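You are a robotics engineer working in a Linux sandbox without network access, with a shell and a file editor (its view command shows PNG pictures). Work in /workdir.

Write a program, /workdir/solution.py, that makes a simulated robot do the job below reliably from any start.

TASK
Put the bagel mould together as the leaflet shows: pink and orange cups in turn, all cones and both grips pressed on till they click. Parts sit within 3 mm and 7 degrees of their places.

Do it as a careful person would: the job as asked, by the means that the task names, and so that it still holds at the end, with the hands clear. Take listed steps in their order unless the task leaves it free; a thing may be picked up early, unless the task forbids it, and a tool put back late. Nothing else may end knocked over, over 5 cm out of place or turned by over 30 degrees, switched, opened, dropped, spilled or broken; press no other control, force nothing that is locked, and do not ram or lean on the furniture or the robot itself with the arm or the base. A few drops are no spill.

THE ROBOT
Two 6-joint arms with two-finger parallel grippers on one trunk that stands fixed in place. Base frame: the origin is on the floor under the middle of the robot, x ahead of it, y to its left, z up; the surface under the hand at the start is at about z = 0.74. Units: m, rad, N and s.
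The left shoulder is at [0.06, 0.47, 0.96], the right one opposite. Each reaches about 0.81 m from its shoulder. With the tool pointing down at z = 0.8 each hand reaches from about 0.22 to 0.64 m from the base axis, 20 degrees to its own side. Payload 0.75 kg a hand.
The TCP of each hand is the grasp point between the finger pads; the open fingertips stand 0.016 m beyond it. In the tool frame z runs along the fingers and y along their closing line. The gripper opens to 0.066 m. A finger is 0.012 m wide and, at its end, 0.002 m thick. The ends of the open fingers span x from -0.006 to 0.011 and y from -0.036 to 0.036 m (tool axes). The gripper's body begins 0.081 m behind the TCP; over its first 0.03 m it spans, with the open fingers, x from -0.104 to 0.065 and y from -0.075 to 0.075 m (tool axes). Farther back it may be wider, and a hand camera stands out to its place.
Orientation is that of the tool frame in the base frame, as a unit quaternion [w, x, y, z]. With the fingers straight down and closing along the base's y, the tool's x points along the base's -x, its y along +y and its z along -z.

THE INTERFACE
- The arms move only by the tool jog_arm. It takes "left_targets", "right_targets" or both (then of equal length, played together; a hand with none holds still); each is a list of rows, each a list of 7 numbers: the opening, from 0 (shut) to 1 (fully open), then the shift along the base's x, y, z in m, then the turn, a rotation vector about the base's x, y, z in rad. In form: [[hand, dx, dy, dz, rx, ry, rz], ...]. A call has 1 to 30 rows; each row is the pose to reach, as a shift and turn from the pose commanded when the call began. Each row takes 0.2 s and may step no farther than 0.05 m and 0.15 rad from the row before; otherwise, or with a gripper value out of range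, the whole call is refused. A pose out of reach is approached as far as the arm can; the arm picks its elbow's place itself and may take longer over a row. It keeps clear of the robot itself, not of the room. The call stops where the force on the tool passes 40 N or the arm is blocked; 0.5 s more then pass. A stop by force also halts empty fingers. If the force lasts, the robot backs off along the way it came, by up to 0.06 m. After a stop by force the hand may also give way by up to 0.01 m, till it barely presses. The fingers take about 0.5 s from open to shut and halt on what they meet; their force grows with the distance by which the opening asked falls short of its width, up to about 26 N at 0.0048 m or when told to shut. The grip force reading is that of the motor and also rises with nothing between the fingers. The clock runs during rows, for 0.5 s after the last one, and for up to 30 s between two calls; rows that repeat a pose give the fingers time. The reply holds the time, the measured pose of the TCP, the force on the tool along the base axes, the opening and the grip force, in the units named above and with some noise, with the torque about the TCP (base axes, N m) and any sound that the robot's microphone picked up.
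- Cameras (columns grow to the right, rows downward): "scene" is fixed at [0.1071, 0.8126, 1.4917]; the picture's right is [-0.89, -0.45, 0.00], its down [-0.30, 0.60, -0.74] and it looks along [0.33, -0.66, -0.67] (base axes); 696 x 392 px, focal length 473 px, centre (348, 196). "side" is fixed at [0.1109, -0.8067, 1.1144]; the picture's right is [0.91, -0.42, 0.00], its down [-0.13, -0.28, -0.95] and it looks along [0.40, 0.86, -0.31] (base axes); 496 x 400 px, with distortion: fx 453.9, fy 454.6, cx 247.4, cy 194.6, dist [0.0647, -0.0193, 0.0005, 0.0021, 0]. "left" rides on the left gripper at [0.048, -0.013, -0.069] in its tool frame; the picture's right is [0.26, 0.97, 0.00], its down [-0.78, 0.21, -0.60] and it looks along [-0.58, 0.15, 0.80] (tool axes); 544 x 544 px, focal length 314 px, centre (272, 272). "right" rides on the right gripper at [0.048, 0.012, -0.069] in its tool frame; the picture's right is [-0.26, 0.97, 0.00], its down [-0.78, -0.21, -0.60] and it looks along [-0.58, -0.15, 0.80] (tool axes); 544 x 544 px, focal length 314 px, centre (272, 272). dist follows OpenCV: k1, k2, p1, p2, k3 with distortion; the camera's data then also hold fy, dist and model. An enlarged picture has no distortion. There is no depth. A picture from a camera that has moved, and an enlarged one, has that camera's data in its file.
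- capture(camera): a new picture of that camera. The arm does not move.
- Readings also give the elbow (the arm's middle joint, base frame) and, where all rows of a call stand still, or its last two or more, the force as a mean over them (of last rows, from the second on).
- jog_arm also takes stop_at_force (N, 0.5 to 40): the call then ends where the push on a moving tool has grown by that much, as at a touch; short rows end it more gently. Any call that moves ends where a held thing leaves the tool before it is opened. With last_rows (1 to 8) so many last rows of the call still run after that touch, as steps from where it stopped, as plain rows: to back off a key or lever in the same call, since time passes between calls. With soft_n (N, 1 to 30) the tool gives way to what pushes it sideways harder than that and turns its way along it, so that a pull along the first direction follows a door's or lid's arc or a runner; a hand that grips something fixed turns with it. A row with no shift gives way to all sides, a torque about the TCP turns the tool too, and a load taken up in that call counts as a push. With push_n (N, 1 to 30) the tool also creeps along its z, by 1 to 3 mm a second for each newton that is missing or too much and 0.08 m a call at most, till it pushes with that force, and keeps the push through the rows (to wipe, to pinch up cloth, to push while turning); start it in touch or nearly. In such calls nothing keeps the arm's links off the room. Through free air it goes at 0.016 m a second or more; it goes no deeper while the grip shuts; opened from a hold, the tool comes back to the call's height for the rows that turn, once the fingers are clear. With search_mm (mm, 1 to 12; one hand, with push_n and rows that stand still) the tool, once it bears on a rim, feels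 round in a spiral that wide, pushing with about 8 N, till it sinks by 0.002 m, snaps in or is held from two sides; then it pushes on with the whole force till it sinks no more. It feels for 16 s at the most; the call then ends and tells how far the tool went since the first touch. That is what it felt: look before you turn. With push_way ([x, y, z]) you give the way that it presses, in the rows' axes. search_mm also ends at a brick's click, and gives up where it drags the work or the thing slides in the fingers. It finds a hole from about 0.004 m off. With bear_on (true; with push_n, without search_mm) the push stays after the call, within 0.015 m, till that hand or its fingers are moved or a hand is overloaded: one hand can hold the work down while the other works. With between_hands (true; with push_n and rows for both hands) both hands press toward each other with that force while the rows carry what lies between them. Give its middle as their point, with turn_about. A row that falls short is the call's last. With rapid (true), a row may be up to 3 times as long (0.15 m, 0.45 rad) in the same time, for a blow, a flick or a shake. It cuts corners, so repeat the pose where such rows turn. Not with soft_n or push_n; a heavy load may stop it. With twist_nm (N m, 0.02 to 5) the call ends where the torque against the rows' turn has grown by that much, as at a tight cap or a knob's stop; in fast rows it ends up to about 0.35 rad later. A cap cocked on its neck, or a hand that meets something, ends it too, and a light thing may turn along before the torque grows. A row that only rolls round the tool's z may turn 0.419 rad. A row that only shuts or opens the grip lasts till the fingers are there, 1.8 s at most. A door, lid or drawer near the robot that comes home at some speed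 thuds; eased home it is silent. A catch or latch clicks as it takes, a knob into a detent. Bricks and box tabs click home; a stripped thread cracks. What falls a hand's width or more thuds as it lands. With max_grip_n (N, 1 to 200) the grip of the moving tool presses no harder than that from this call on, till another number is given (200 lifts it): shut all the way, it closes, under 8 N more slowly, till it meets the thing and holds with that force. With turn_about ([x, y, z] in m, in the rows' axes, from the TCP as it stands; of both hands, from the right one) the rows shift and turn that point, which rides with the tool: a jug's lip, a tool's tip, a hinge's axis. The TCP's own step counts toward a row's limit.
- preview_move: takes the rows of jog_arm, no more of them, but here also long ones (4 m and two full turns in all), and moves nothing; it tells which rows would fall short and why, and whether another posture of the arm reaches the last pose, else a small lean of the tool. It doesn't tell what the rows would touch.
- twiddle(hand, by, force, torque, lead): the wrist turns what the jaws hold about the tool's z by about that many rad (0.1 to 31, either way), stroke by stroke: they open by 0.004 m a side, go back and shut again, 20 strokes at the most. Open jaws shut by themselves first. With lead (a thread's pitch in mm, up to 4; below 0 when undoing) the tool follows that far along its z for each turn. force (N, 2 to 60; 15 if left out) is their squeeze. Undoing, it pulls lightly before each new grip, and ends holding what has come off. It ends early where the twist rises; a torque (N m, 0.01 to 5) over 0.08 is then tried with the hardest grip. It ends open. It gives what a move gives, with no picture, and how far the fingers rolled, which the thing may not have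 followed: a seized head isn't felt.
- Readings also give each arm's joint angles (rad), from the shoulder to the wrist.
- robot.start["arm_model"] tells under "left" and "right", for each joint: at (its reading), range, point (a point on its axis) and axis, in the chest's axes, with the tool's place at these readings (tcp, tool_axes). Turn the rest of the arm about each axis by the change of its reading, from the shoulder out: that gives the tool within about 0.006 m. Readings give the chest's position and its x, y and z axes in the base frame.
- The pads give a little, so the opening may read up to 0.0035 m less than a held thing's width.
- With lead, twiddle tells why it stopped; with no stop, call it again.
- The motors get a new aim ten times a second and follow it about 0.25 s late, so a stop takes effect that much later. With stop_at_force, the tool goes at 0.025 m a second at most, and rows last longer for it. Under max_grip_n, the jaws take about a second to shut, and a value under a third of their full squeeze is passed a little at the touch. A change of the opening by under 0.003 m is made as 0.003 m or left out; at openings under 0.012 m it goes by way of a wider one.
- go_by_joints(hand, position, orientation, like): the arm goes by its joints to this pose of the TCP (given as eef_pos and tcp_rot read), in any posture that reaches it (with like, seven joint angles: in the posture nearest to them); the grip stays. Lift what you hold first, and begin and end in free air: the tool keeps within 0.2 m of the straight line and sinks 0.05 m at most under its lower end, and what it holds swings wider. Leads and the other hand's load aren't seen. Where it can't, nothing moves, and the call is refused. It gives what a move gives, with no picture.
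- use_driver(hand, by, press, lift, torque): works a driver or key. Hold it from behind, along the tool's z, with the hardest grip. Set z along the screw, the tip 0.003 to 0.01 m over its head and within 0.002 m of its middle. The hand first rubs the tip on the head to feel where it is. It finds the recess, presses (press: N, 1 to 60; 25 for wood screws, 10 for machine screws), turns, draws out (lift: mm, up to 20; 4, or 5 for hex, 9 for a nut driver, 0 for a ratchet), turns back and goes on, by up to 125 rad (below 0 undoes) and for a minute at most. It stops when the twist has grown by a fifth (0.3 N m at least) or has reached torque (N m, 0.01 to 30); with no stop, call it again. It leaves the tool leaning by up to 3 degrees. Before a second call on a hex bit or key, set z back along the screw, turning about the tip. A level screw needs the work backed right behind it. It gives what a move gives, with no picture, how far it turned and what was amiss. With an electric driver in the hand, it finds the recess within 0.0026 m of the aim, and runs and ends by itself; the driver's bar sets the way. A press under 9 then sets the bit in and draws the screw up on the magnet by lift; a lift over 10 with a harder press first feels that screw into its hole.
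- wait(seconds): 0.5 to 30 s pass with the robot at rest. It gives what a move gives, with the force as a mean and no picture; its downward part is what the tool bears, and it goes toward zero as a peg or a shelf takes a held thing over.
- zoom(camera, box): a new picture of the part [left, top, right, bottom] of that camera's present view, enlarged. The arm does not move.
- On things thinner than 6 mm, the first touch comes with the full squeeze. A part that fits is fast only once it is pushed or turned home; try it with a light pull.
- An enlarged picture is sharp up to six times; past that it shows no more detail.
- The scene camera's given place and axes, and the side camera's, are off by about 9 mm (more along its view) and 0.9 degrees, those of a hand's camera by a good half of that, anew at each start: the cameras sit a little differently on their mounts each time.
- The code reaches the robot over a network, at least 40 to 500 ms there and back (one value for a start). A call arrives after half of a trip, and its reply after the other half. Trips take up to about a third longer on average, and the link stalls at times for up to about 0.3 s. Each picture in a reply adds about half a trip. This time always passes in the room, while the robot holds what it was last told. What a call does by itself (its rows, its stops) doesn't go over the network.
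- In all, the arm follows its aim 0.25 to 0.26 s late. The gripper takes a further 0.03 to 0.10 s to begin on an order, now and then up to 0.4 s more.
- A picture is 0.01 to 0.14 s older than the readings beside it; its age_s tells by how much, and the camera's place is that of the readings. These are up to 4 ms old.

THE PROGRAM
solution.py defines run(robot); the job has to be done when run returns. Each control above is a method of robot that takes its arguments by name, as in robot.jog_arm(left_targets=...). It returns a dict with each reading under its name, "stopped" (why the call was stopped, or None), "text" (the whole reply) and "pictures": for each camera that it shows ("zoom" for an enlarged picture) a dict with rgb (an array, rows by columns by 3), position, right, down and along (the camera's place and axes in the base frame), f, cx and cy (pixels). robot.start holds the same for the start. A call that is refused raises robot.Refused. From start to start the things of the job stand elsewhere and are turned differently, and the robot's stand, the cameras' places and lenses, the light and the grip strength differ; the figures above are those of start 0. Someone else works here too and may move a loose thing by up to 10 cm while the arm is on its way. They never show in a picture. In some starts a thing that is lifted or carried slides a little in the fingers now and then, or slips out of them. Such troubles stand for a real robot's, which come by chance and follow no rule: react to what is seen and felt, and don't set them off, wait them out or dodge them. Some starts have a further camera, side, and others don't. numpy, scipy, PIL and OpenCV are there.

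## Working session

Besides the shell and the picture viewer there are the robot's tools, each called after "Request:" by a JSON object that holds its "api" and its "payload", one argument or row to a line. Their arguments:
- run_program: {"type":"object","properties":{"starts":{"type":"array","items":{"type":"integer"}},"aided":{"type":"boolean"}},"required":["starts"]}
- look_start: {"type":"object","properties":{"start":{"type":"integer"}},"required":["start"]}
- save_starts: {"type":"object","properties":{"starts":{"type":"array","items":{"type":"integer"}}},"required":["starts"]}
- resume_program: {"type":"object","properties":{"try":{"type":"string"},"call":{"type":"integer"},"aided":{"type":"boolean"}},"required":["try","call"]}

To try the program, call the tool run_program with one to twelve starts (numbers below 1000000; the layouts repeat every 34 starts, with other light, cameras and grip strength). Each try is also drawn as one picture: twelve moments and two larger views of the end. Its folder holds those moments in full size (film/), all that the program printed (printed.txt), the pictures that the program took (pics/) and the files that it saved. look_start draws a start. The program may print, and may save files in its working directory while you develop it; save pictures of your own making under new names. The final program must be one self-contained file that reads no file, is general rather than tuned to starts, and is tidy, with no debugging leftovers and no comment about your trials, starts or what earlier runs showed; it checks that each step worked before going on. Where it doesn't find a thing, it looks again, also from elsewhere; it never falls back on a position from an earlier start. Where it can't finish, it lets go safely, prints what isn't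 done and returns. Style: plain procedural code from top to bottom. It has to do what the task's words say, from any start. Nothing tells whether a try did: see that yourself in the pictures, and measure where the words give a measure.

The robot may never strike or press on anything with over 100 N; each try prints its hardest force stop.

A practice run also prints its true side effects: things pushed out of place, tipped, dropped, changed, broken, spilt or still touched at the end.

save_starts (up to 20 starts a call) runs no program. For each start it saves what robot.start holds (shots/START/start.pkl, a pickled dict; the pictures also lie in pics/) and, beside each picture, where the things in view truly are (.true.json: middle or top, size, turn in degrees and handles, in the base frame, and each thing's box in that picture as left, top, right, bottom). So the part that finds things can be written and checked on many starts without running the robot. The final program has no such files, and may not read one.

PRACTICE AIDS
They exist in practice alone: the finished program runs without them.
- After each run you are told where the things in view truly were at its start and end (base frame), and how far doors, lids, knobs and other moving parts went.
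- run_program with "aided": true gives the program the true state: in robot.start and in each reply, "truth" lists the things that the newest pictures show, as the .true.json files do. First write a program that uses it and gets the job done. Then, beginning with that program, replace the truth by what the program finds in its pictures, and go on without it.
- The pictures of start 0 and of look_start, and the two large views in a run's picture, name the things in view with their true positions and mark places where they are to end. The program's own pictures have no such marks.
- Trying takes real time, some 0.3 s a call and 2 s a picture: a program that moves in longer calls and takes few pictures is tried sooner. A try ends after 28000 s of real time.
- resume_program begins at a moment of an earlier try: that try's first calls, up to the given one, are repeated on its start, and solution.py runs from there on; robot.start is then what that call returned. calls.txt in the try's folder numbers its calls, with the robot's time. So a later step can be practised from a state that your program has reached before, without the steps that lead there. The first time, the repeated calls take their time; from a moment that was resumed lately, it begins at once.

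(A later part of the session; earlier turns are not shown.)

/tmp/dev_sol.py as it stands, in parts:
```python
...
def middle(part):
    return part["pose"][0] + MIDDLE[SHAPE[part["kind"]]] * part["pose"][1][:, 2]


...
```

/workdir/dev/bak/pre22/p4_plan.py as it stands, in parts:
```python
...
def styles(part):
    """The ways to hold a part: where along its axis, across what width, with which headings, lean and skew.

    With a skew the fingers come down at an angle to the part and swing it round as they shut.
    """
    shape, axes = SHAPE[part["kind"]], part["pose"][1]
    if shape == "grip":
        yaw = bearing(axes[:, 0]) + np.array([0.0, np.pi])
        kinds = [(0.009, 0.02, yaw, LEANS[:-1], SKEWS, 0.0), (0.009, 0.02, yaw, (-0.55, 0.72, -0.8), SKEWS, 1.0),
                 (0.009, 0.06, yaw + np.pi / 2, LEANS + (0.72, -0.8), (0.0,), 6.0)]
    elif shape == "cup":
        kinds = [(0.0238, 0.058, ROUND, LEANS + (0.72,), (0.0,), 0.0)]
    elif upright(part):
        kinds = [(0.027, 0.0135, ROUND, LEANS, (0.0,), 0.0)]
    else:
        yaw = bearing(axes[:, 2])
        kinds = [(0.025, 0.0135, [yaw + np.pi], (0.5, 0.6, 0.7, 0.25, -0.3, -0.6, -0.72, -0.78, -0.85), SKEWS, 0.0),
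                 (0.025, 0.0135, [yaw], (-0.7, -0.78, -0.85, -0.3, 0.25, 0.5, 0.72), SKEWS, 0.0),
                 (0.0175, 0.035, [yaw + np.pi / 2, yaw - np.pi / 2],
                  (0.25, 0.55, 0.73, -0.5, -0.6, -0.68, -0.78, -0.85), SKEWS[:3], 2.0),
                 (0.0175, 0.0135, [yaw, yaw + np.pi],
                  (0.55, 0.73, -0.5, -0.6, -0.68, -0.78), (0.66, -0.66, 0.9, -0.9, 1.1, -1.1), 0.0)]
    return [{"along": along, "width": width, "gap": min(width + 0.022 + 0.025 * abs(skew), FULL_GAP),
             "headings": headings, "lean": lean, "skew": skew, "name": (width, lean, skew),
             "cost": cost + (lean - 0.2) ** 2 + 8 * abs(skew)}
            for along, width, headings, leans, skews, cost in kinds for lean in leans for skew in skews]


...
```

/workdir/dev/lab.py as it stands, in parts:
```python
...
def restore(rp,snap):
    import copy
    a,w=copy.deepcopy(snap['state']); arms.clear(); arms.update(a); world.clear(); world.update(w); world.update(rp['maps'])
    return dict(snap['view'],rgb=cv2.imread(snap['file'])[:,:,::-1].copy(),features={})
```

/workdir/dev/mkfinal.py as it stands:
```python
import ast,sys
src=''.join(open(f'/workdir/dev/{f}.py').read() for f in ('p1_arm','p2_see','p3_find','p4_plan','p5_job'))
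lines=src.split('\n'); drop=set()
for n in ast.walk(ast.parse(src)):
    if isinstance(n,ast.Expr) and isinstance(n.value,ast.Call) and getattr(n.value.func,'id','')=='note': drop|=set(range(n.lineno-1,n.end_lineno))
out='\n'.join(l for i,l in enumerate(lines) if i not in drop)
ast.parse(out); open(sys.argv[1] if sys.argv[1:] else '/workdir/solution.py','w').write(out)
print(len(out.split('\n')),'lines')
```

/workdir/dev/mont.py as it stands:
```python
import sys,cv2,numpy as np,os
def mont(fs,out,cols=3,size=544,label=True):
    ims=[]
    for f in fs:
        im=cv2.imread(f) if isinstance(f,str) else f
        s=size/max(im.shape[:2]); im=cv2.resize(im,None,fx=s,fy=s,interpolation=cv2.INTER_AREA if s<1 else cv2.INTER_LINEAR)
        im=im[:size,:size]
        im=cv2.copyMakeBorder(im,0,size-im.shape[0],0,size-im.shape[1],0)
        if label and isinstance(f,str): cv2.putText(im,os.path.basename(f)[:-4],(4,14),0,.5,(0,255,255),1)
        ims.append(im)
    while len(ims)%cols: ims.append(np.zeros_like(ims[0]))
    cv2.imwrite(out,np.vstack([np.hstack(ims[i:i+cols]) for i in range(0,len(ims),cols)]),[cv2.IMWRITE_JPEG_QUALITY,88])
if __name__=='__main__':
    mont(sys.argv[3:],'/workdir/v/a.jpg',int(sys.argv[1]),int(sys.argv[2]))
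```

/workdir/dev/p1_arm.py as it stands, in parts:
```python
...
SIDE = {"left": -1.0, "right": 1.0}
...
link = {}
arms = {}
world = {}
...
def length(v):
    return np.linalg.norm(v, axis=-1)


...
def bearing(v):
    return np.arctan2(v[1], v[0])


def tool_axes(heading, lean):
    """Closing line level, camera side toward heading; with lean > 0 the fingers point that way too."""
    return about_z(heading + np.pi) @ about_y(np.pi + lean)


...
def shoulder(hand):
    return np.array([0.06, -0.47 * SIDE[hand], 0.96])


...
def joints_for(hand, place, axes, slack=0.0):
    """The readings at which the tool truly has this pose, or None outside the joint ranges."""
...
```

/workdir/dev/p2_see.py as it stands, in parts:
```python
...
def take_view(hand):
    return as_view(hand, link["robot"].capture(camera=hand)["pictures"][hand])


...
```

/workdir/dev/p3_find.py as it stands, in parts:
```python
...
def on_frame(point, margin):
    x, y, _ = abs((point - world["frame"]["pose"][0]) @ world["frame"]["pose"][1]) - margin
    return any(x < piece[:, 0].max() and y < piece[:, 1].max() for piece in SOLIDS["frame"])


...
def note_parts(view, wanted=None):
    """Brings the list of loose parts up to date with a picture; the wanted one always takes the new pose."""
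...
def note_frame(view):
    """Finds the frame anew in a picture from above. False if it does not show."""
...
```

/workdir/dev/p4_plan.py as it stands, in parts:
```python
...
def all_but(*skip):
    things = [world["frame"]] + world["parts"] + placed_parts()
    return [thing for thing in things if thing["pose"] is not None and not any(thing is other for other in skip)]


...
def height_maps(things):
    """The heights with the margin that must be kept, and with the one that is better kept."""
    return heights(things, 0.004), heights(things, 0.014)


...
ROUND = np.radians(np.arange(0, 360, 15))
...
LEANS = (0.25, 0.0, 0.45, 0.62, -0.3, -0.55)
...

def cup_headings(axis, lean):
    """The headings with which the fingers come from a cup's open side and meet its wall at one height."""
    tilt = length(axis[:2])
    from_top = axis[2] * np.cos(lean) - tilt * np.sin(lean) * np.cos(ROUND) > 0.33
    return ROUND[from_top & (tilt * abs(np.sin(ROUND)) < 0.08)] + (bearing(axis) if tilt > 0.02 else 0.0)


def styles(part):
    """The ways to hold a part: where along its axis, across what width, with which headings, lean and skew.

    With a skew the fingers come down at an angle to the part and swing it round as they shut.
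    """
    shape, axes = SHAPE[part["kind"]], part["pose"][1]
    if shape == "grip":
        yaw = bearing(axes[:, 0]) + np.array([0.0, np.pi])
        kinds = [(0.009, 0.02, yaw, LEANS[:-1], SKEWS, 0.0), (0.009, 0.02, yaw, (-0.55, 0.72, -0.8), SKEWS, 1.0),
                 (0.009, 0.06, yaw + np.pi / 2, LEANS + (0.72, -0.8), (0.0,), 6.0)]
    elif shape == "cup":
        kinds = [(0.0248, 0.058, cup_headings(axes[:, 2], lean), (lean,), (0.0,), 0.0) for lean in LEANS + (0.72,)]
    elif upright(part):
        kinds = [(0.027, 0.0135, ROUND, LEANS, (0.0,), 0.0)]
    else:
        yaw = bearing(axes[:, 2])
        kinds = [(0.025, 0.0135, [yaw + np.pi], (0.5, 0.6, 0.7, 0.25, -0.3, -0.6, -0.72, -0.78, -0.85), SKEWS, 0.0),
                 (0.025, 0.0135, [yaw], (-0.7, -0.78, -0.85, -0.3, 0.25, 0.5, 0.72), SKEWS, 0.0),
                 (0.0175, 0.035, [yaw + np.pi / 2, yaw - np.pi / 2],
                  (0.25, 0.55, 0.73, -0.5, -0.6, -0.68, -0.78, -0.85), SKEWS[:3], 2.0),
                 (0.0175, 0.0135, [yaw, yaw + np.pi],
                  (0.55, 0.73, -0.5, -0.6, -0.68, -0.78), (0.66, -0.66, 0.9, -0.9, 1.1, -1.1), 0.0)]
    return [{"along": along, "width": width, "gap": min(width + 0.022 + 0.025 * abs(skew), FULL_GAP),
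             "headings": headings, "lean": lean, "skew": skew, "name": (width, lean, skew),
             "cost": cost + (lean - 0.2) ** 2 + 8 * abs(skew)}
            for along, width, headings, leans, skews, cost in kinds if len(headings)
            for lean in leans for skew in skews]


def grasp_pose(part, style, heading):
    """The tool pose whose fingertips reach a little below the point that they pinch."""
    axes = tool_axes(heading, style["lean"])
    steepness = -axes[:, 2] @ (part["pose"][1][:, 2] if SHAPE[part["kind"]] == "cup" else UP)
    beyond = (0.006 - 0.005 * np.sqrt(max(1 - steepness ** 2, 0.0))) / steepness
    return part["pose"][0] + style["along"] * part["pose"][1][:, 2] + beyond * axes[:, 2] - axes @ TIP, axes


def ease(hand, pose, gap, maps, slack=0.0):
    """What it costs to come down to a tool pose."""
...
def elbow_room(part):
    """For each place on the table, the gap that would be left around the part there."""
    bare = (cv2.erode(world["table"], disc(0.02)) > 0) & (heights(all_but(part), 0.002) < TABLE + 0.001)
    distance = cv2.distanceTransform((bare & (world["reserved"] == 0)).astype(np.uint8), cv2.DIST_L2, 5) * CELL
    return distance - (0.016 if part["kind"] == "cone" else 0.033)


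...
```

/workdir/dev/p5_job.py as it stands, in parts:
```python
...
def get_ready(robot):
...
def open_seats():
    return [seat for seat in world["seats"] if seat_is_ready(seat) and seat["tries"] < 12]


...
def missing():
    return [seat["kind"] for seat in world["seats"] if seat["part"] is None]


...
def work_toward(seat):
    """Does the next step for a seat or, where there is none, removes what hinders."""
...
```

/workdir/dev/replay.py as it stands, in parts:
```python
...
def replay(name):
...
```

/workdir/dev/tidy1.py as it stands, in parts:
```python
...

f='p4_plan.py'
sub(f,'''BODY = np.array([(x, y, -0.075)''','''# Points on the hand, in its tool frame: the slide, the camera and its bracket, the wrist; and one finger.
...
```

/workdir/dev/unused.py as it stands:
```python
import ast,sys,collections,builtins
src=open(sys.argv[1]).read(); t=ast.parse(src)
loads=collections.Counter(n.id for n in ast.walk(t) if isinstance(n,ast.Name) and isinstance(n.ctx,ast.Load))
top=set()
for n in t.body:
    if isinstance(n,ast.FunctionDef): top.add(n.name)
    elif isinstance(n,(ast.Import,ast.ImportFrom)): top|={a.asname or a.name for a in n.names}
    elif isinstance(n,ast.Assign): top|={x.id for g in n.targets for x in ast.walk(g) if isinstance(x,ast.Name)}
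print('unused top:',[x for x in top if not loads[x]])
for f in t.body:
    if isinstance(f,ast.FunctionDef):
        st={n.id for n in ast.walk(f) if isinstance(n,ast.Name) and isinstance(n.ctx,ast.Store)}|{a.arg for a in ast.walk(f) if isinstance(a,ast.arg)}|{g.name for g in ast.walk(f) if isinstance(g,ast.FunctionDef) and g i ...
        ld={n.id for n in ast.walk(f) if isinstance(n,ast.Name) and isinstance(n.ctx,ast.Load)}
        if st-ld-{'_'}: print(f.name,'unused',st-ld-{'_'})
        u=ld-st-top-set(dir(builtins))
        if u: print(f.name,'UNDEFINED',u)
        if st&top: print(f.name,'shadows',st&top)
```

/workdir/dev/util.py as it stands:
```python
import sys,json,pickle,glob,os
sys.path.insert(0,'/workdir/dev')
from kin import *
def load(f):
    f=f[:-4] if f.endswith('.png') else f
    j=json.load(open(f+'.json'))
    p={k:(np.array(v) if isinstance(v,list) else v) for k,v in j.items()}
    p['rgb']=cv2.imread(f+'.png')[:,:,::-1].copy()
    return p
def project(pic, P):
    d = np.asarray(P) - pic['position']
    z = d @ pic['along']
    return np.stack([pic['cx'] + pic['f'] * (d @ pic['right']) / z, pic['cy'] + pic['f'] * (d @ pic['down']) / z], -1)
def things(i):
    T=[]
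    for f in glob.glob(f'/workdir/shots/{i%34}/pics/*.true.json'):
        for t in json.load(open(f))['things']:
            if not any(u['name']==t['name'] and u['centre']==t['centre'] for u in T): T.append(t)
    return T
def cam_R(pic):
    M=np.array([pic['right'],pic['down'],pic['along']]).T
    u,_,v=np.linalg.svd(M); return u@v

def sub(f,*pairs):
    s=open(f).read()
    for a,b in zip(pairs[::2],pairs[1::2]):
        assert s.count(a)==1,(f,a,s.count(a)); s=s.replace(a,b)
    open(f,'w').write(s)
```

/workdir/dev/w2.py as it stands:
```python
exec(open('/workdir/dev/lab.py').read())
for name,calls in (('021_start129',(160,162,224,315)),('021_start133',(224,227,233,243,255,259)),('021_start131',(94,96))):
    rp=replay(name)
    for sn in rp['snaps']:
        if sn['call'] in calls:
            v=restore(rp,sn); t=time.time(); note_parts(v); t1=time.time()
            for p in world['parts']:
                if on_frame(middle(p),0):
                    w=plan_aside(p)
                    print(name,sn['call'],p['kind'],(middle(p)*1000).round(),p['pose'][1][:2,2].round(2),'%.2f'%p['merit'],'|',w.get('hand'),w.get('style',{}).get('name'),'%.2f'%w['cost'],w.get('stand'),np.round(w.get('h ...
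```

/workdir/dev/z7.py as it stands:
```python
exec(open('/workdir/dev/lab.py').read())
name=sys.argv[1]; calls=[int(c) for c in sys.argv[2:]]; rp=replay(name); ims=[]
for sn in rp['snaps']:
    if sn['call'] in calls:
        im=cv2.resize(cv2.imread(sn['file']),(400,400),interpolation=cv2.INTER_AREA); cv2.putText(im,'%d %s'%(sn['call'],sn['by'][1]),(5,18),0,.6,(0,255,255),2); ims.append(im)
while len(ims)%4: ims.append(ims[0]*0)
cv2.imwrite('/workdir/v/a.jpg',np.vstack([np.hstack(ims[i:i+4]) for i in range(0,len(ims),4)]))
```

```bash
cd /workdir/dev; grep -E "^(28[0-9]|67[0-9])/" ../runs/022_start136/notes.txt | cut -c1-200; python3 - <<'E'
exec(open('/workdir/dev/lab.py').read())
rp=replay('022_start136')
for sn in rp['snaps']:
    if sn['call'] in (285,672,675):
        v=restore(rp,sn); note_frame(v); note_parts(v)
        print(world['frame']['pose'][0])
        for p in world['parts']:
            if on_frame(middle(p),0):
                print(sn['call'],p['kind'],(middle(p)*1000).round(),p['pose'][1][:2,2].round(2),p['merit'], length(middle(p)[:2]-shoulder('left')[:2]),length(middle(p)[:2]-shoulder('right')[:2]))
                for st in styles(p):
                    for h in SIDE:
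                        print(h,st['name'],np.round(st['headings'],2),[ (joints_for(h,*grasp_pose(p,st,hd)) is not None, round(ease(h,grasp_pose(p,st,hd),st['gap'],height_maps(all_but(p))),2)) for hd in st['headings']])
        break
E
python3 z7.py 022_start136 282 285 672 675
```

```text
282/438s LOST 0.00 [582.7 37.5 820.3]
282/438s SEARCH [582.7 37.5 740.0]
285/445s askew cup [596.2 48.3 751.8] [-16.4 -55.6] 0.93 1.00 [595.6 48.4 752.4] [-15.0 -56.0] 0.92 1.00
285/445s NO WAY orange 2
285/445s SEARCH [390.7 160.7 755.7]
287/449s askew cup [594.4 49.5 751.5] [-17.2 -54.3] 0.84 1.00 [593.6 49.8 752.0] [-15.3 -54.7] 0.83 1.00
287/449s NO WAY orange 2
287/449s SEARCH [391.2 158.6 757.0]
289/453s askew cup [593.4 49.9 752.0] [-15.3 -54.9] 0.83 1.00 [594.3 49.5 751.6] [-17.8 -54.3] 0.83 1.00
289/453s NO WAY orange 2
289/453s SEARCH [391.1 158.7 756.4]
672/1017s sits cup [0.2 0.9 0.2 -12.6 7.3 -0.3] 0.80 0.88
672/1017s sits cup [1.3 0.7 0.3 -10.8 2.4 0.5] 0.97 0.76
672/1017s sits cup [0.4 0.5 0.1 2.1 -1.1 -0.5] 0.97 1.00
672/1017s sits cup [0.3 0.6 0.7 -2.5 4.1 0.2] 0.91 0.82
672/1017s sits cup [-0.0 1.3 -0.1 -13.4 0.6 0.1] 0.97 0.87
672/1017s sits cone 3.24 0.92
672/1017s sits cone 2.59 1.15
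672/1017s sits cone 2.18 1.21
672/1017s sits cone 2.91 1.22
672/1017s sits cone 1.60 1.32
672/1017s sits grip [2.0 1.4 -0.6 30.5 -7.8 12.0] 0.94 1.00
672/1017s sits grip [0.6 1.5 1.1 -6.5 -2.3 0.9] 0.77 0.89
672/1017s NO WAY orange 1
672/1017s SEARCH [591.6 41.0 764.2]
675/1025s askew cup [592.3 49.8 751.3] [-15.5 -52.5] 0.95 1.00 [592.7 49.7 751.0] [-16.5 -51.9] 0.94 1.00
675/1025s NO WAY orange 1
675/1025s SEARCH [589.8 41.4 764.7]
677/1027s askew cup [592.0 50.1 751.8] [-15.6 -53.4] 0.94 1.00 [592.4 50.0 751.3] [-16.7 -52.8] 0.93 1.00
677/1027s NO WAY orange 1
677/1027s SEARCH [589.5 41.6 765.1]
679/1029s askew cup [592.1 50.1 751.6] [-15.8 -53.5] 0.94 1.00 [592.6 49.9 751.0] [-17.0 -52.7] 0.93 1.00
679/1029s NO WAY orange 1
679/1029s SEARCH [589.6 41.6 764.9]
A cup slipped out of the fingers and has to be found again.
A cup slipped out of the fingers and has to be found again.
A cup slipped out of the fingers and has to be found again.
Not done: these seats are empty: orange, cone.
[0.58247066 0.12515074 0.756     ]
285 orange [594.  39. 765.] [-0.16 -0.56] 0.7573570021763834 0.6856577292173356 0.7377159036133512
left (0.058, 0.25, 0.0) [-1.86  1.28] [(False, inf), (False, inf)]
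right (0.058, 0.25, 0.0) [-1.86  1.28] [(False, inf), (False, inf)]
left (0.058, 0.0, 0.0) [-1.86  1.28] [(False, inf), (False, inf)]
right (0.058, 0.0, 0.0) [-1.86  1.28] [(False, inf), (False, inf)]
left (0.058, 0.45, 0.0) [-1.86  1.28] [(False, inf), (False, inf)]
right (0.058, 0.45, 0.0) [-1.86  1.28] [(False, inf), (False, inf)]
left (0.058, 0.62, 0.0) [1.28] [(False, inf)]
right (0.058, 0.62, 0.0) [1.28] [(False, inf)]
left (0.058, -0.3, 0.0) [-1.86  1.28] [(False, inf), (False, inf)]
right (0.058, -0.3, 0.0) [-1.86  1.28] [(False, inf), (False, inf)]
left (0.058, -0.55, 0.0) [-1.86  1.28] [(False, inf), (False, inf)]
right (0.058, -0.55, 0.0) [-1.86  1.28] [(False, inf), (False, inf)]
left (0.058, 0.72, 0.0) [1.28] [(False, inf)]
right (0.058, 0.72, 0.0) [1.28] [(False, inf)]
```

View /workdir/v/a.jpg

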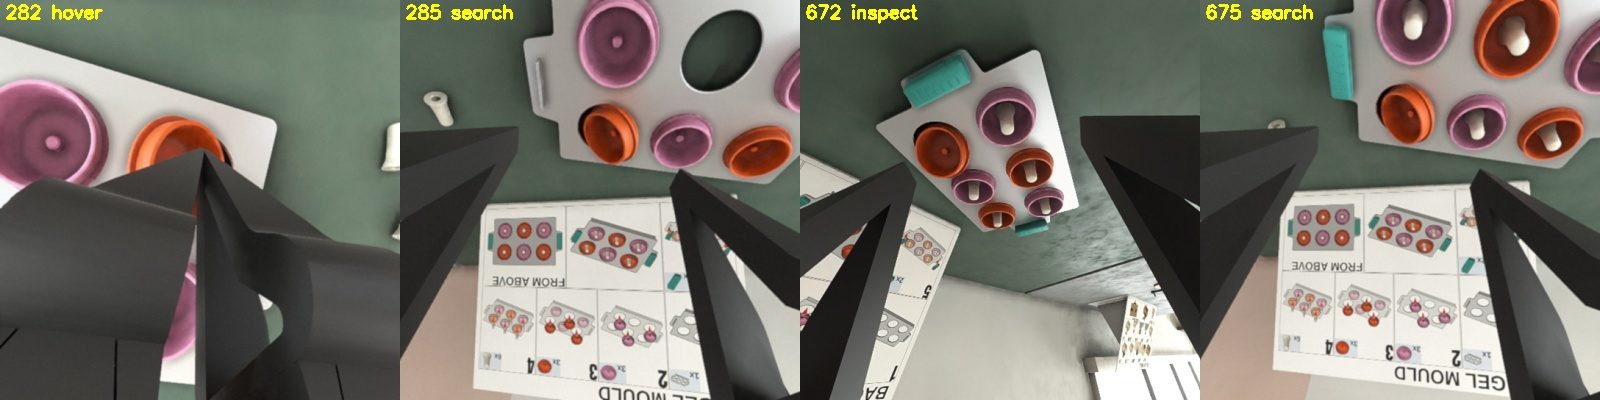

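```bash
cd /workdir/dev; python3 - <<'E'
from util import sub
s=open('p4_plan.py').read(); a=s.index('def cup_headings'); b=s.index('def styles(part)')
s=s[:a]+'''def cup_kinds(axis):
    """A tilted cup is best met from its open side, and with both fingers at one height of its wall."""
    leans = LEANS + (0.72,)
    if length(axis[:2]) < 0.08:
        return [(0.0248, 0.058, ROUND, leans, (0.0,), 0.0)]
    ways = [(heading, lean, -axis @ tool_axes(heading, lean)) for heading in bearing(axis) + ROUND for lean in leans]
    return [(0.0248, 0.058, [heading], (lean,), (0.0,), 8 * abs(slope) + 1 - steepness)
            for heading, lean, (_, slope, steepness) in ways if steepness > 0.33]


'''+s[b:]
open('p4_plan.py','w').write(s)
sub('p4_plan.py','''        kinds = [(0.0248, 0.058, cup_headings(axes[:, 2], lean), (lean,), (0.0,), 0.0) for lean in LEANS + (0.72,)]
''','''        kinds = cup_kinds(axes[:, 2])
''','''            for along, width, headings, leans, skews, cost in kinds if len(headings)
            for lean in leans for skew in skews]
''','''            for along, width, headings, leans, skews, cost in kinds for lean in leans for skew in skews]
''')
E
sed -i "s/('021_start131',(94,96))/('021_start131',(94,96)),('022_start136',(285,675))/" w2.py; python3 w2.py; grep -n "call" ../runs/022_start136/calls.txt | head -2; sed -n '283,287p' ../runs/022_start136/calls.txt | cut -c1-150
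```

```text
021_start129 160 orange [556.  32. 766.] [ 0.55 -0.32] 0.74 | left (0.058, 0.45, 0.0) 1.33 False -0.53 [-19.9  -0.   23.5] 0.5 4.7
021_start129 162 orange [557.  31. 764.] [ 0.56 -0.33] 0.86 | left (0.058, 0.45, 0.0) 2.12 False -0.53 [-20.    0.   23.2] 0.5 4.7
021_start129 224 orange [557.  30. 765.] [ 0.56 -0.34] 0.88 | left (0.058, 0.45, 0.0) 1.50 False -0.54 [-20.1   0.   23.1] 0.5 4.8
021_start129 315 orange [557.  29. 764.] [ 0.53 -0.28] 0.87 | left (0.058, -0.55, 0.0) 4.09 True 2.4 [25.3 -3.8 22.6] 0.4 0.7
021_start133 224 orange [463. -22. 765.] [-0.13 -0.45] 0.73 | right (0.058, 0.25, 0.0) 0.21 True 1.29 [ 8.4  0.  35.9] 0.3 0.8
021_start133 227 orange [462. -24. 762.] [-0.14 -0.43] 0.88 | right (0.058, 0.45, 0.0) 0.17 True 1.26 [ 3.2  0.  35.7] 0.4 0.6
021_start133 233 orange [462. -24. 762.] [-0.12 -0.42] 0.88 | right (0.058, 0.45, 0.0) 0.35 True 1.28 [ 2.7 -0.  35.6] 0.3 0.6
021_start133 243 orange [464. -32. 762.] [-0.06 -0.44] 0.78 | right (0.058, -0.3, 0.0) 1.31 True -1.45 [-0.8 -2.8 36. ] 0.3 0.7
021_start133 255 orange [471. -50. 762.] [-0.18 -0.29] 0.81 | right (0.058, -0.3, 0.0) 1.10 True 3.88 [ 1.8  2.2 35.9] 0.5 0.6
021_start133 255 pink [ 452. -136.  758.] [-0.01 -0.  ] 0.43 | right (0.058, 0.25, 0.0) 1.11 True 5.24 [-3.4 -0.2 35.9] 0.5 1.0
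021_start133 259 orange [471. -50. 762.] [-0.19 -0.28] 0.80 | right (0.058, 0.62, 0.0) 1.34 True 0.98 [-4.1 -0.  35.8] 0.4 0.6
021_start133 259 pink [ 452. -136.  758.] [-0.01 -0.  ] 0.43 | right (0.058, 0.25, 0.0) 1.08 True 5.24 [-3.4 -0.2 35.9] 0.4 0.8
021_start131 94 pink [553.  79. 772.] [ 0.02 -0.01] 0.40 | left (0.058, 0.45, 0.0) 0.15 True 0.0 [-8.5 -0.1 34.7] 0.3 0.6
021_start131 96 pink [552.  80. 773.] [0.01 0.04] 0.88 | left (0.058, 0.62, 0.0) 0.25 True 0.0 [-11.9   0.9  33. ] 0.3 0.6
022_start136 285 orange [594.  39. 765.] [-0.16 -0.56] 0.76 | left (0.058, 0.62, 0.0) 4.57 False -1.07 [-17.3 -10.2  23.9] 0.3 2.7
022_start136 675 orange [590.  41. 765.] [-0.16 -0.53] 0.77 | left (0.058, -0.55, 0.0) 5.78 True 2.33 [19.3 11.8 27.6] 0.3 0.5
283 441.4 s jog_arm
284 444.7 s jog_arm
285 444.8 s capture
286 448.7 s jog_arm
287 448.7 s capture
```

```bash
cd /workdir/dev; cat > mkres.py <<'E'
# mkres.py name call limit_s : writes res.py, which continues from the state at that picture (resume at call-1)
exec(open('/workdir/dev/lab.py').read())
import base64,zlib
name,call,lim=sys.argv[1],int(sys.argv[2]),float(sys.argv[3]); rp=replay(name)
sn=next(s for s in rp['snaps'] if s['call']==call); a,w=sn['state']; w=dict(w,**rp['maps']); w['reserved']=w['reserved']*0
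blob=base64.b64encode(zlib.compress(pickle.dumps((a,w),2))).decode()
open('res.py','w').write('''
import pickle as _p, base64 as _b, zlib as _z
def run(robot):
    get_ready(robot); a, w = _p.loads(_z.decompress(_b.b64decode(%r))); arms.update(a); world.update(w); link["views"] = 5000
    end = link["time"] + %f; world["changed at"] = None
    view = take_view(%r); note_frame(view); note_parts(view)
    for seat in world["seats"]: seat["tries"] = 0
    while open_seats() and link["time"] < end: work_toward(open_seats()[0])
    print(missing())
'''%(blob,lim,sn['view']['hand']))
E
python3 mkres.py 022_start136 285 130; ./build.sh 2000 p1_arm.py p2_see.py p3_find.py p4_plan.py p5_job.py notes.py res.py; ls -la ../solution.py
```

```text
-rw-r--r-- 1 agent agent 122996 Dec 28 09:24 ../solution.py
```

Request:
{"api": "resume_program", "payload": {
  "try": "022_start136",
  "call": 284
}}

```text
start 136: the program ran to its end; ended at 595 s after 112 calls; force stops 0; side effects: none; picture: runs/023_start136/film.png
truly, at the start (base frame, m): mould frame middle [0.58, 0.071, 0.753], turned -98.0 degrees; pink ring cup middle [0.322, 0.358, 0.754], turned -102.0 degrees; orange ring cup middle [0.727, 0.446, 0.754], turned 180.0 degrees; pink ring cup middle [0.482, 0.409, 0.754], turned 108.0 degrees; orange ring cup middle [0.611, 0.548, 0.754], turned -124.0 degrees; pink ring cup middle [0.43, 0.316, 0.754], turned 93.0 degrees; orange ring cup middle [0.389, 0.161, 0.754], turned -56.0 degrees; centre cone middle [0.594, -0.199, 0.748], turned 176.0 degrees; centre cone middle [0.437, -0.007, 0.748], turned -77.0 degrees; centre cone middle [0.418, -0.389, 0.748], turned -95.0 degrees; centre cone middle [0.564, -0.294, 0.748], turned 112.0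 degrees; centre cone middle [0.533, -0.139, 0.748], turned -27.0 degrees; centre cone middle [0.592, -0.13, 0.748], turned -12.0 degrees; end grip middle [0.36, 0.008, 0.748], turned -5.0 degrees; end grip middle [0.703, -0.28, 0.748], turned 70.0 degrees
truly, at the end (base frame, m): mould frame middle [0.578, 0.13, 0.753], turned -111.0 degrees; pink ring cup middle [0.509, 0.068, 0.757], turned -47.0 degrees; orange ring cup middle [0.538, 0.146, 0.757], turned 2.0 degrees; pink ring cup middle [0.57, 0.224, 0.757], turned 142.0 degrees; orange ring cup middle [0.648, 0.193, 0.757], turned 179.0 degrees; pink ring cup middle [0.617, 0.114, 0.757], turned -172.0 degrees; orange ring cup middle [0.587, 0.036, 0.757], turned -143.0 degrees; centre cone middle [0.594, -0.199, 0.748], turned 176.0 degrees; centre cone middle [0.42, -0.058, 0.758], turned 105.0 degrees; centre cone middle [0.418, -0.389, 0.748], turned -95.0 degrees; centre cone middle [0.564, -0.294, 0.748], turned 112.0 degrees; centre cone middle [0.533, -0.139, 0.748], turned -27.0 degrees; centre cone middle [0.592, -0.13, 0.748], turned -12.0 degrees; end grip middle [0.36, 0.008, 0.748], turned -5.0 degrees; end grip middle [0.703, -0.28, 0.748], turned 70.0 degrees; leaflet middle [0.823, -0.023, 0.873], turned -95.0 degrees
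['cone', 'cone', 'cone', 'cone', 'cone', 'cone', 'grip', 'grip']
real 182 in calls 168 calls 112 cpu 14
```

```bash
cd /workdir/dev; head -40 ../runs/023_start136/notes.txt | cut -c1-170
```

```text
1/0s askew cup [595.2 48.4 752.6] [-14.8 -55.8] 0.92 1.00 [595.8 48.2 752.1] [-16.0 -55.3] 0.91 1.00
1/0s PLAN orange left [592.8 39.4] (0.058, 0.62, 0.0) 4.48 lay [480.0 340.0]
4/456s askew cup [596.4 49.9 750.9] [-18.1 -56.4] 0.96 1.00 [596.4 49.9 750.9] [-18.4 -56.3] 0.96 1.00
4/456s seen [0.6 1.4 -1.9] 0.86
5/458s settle [-0.8 -1.7 0.0 -2.6 -4.8 -9.0]
6/459s settle [0.1 -0.4 0.8 -2.8 2.4 2.0]
7/460s down [0.8 -0.5 -0.5 -3.3 -2.1 1.0] [-5.5 4.1 3.3]
11/464s gap 52.10
13/466s FLANGE
14/467s settle [1.6 0.0 3.3 -0.3 -4.4 2.8]
15/468s settle [0.9 0.3 2.9 1.5 -0.6 2.5]
16/469s settle [0.0 1.4 0.6 5.6 1.7 2.7]
17/470s settle [2.0 0.2 2.0 -2.2 -7.2 6.7]
18/471s PINCH FAILED [-1.4 2.2 -20.8 6.5 2.7 1.6] [-0.6 0.7 0.2]
19/473s PLAN orange left [593.5 40.9] (0.058, 0.62, 0.0) 5.40 lay [480.0 340.0]
21/477s askew cup [591.2 44.4 747.2] [-6.7 -38.5] 0.98 1.00 [591.3 44.3 747.1] [-7.2 -38.2] 0.98 1.00
21/477s seen [-3.3 -2.7 -1.9] 0.88
22/479s settle [1.2 1.4 0.5 -1.8 -4.2 0.9]
23/480s settle [-0.1 0.6 0.7 -1.8 3.6 5.8]
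24/482s down [1.3 -0.5 -0.5 -1.7 -2.8 -1.6] [1.5 -0.6 1.7]
29/486s gap 47.50
31/488s slid? [0.5 0.8 4.5 -1.2 2.9 0.2] 0.48 1.23
31/488s hold [1.4 0.9 3.5 -7.7 12.0 -0.9] 0.39 0.80
34/496s slid? [1.8 1.0 4.3 -2.2 4.2 0.2] 0.42 1.04
34/496s hold [2.1 0.9 4.0 -8.5 11.0 -0.7] 0.40 0.80
36/499s put True True [0.8 0.4 2.4 0.5 -4.2 5.0] [-3.6 -0.5 5.6]
39/503s PLAN orange left [390.7 160.7] (0.058, 0.72, 0.0) 0.72 mount [591.1 32.1]
41/506s seen [0.4 -0.9 0.2] 0.87
42/508s settle [0.6 -1.2 -1.0 -4.5 2.1 -5.0]
43/509s settle [0.3 0.2 0.6 1.0 -2.7 3.3]
44/510s down [1.2 -1.6 1.4 -7.0 -3.9 -1.1] [-3.0 4.4 2.0]
48/514s gap 47.70
51/519s hold [-1.1 -0.6 0.4 4.7 -13.9 -5.9] 0.86 0.78
51/519s frame [-2.7 1.7 -0.6 -3.6 3.8 -11.0] 0.79 68.54
53/521s hold [0.1 -0.1 -0.2 3.0 -8.8 -4.4] 0.91 0.78
53/521s frame [-0.2 -0.3 -1.2 -2.9 3.2 -2.0] 0.78 48.66
53/521s AIM orange left 592.52 31.16 757.69 588.33 33.56 741.02 -5.33 0.01 6.42 -0.42 1.19
53/521s settle [-2.0 0.0 -4.0 -2.6 -6.0 -5.1]
54/522s settle [-0.0 -0.0 -0.3 -5.0 -12.4 -7.0]
55/523s in [0.9 -1.4 -0.7 -11.1 -20.3 -10.5] [-2.6 3.8 1.4] False
```

```bash
cd /workdir/dev; python3 mkfinal.py; python3 unused.py ../solution.py; awk 'length($0)>120' ../solution.py; grep -n "note(" ../solution.py; cp ../solution.py bak/final_c.py; SOL=/workdir/solution.py python3 sim.py 5 2>&1 | tail -3
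```

```text
1900 lines
unused top: ['run']
The mould is complete.
5 calls 696 sim 1139 in 14 fast 8 of 14
```

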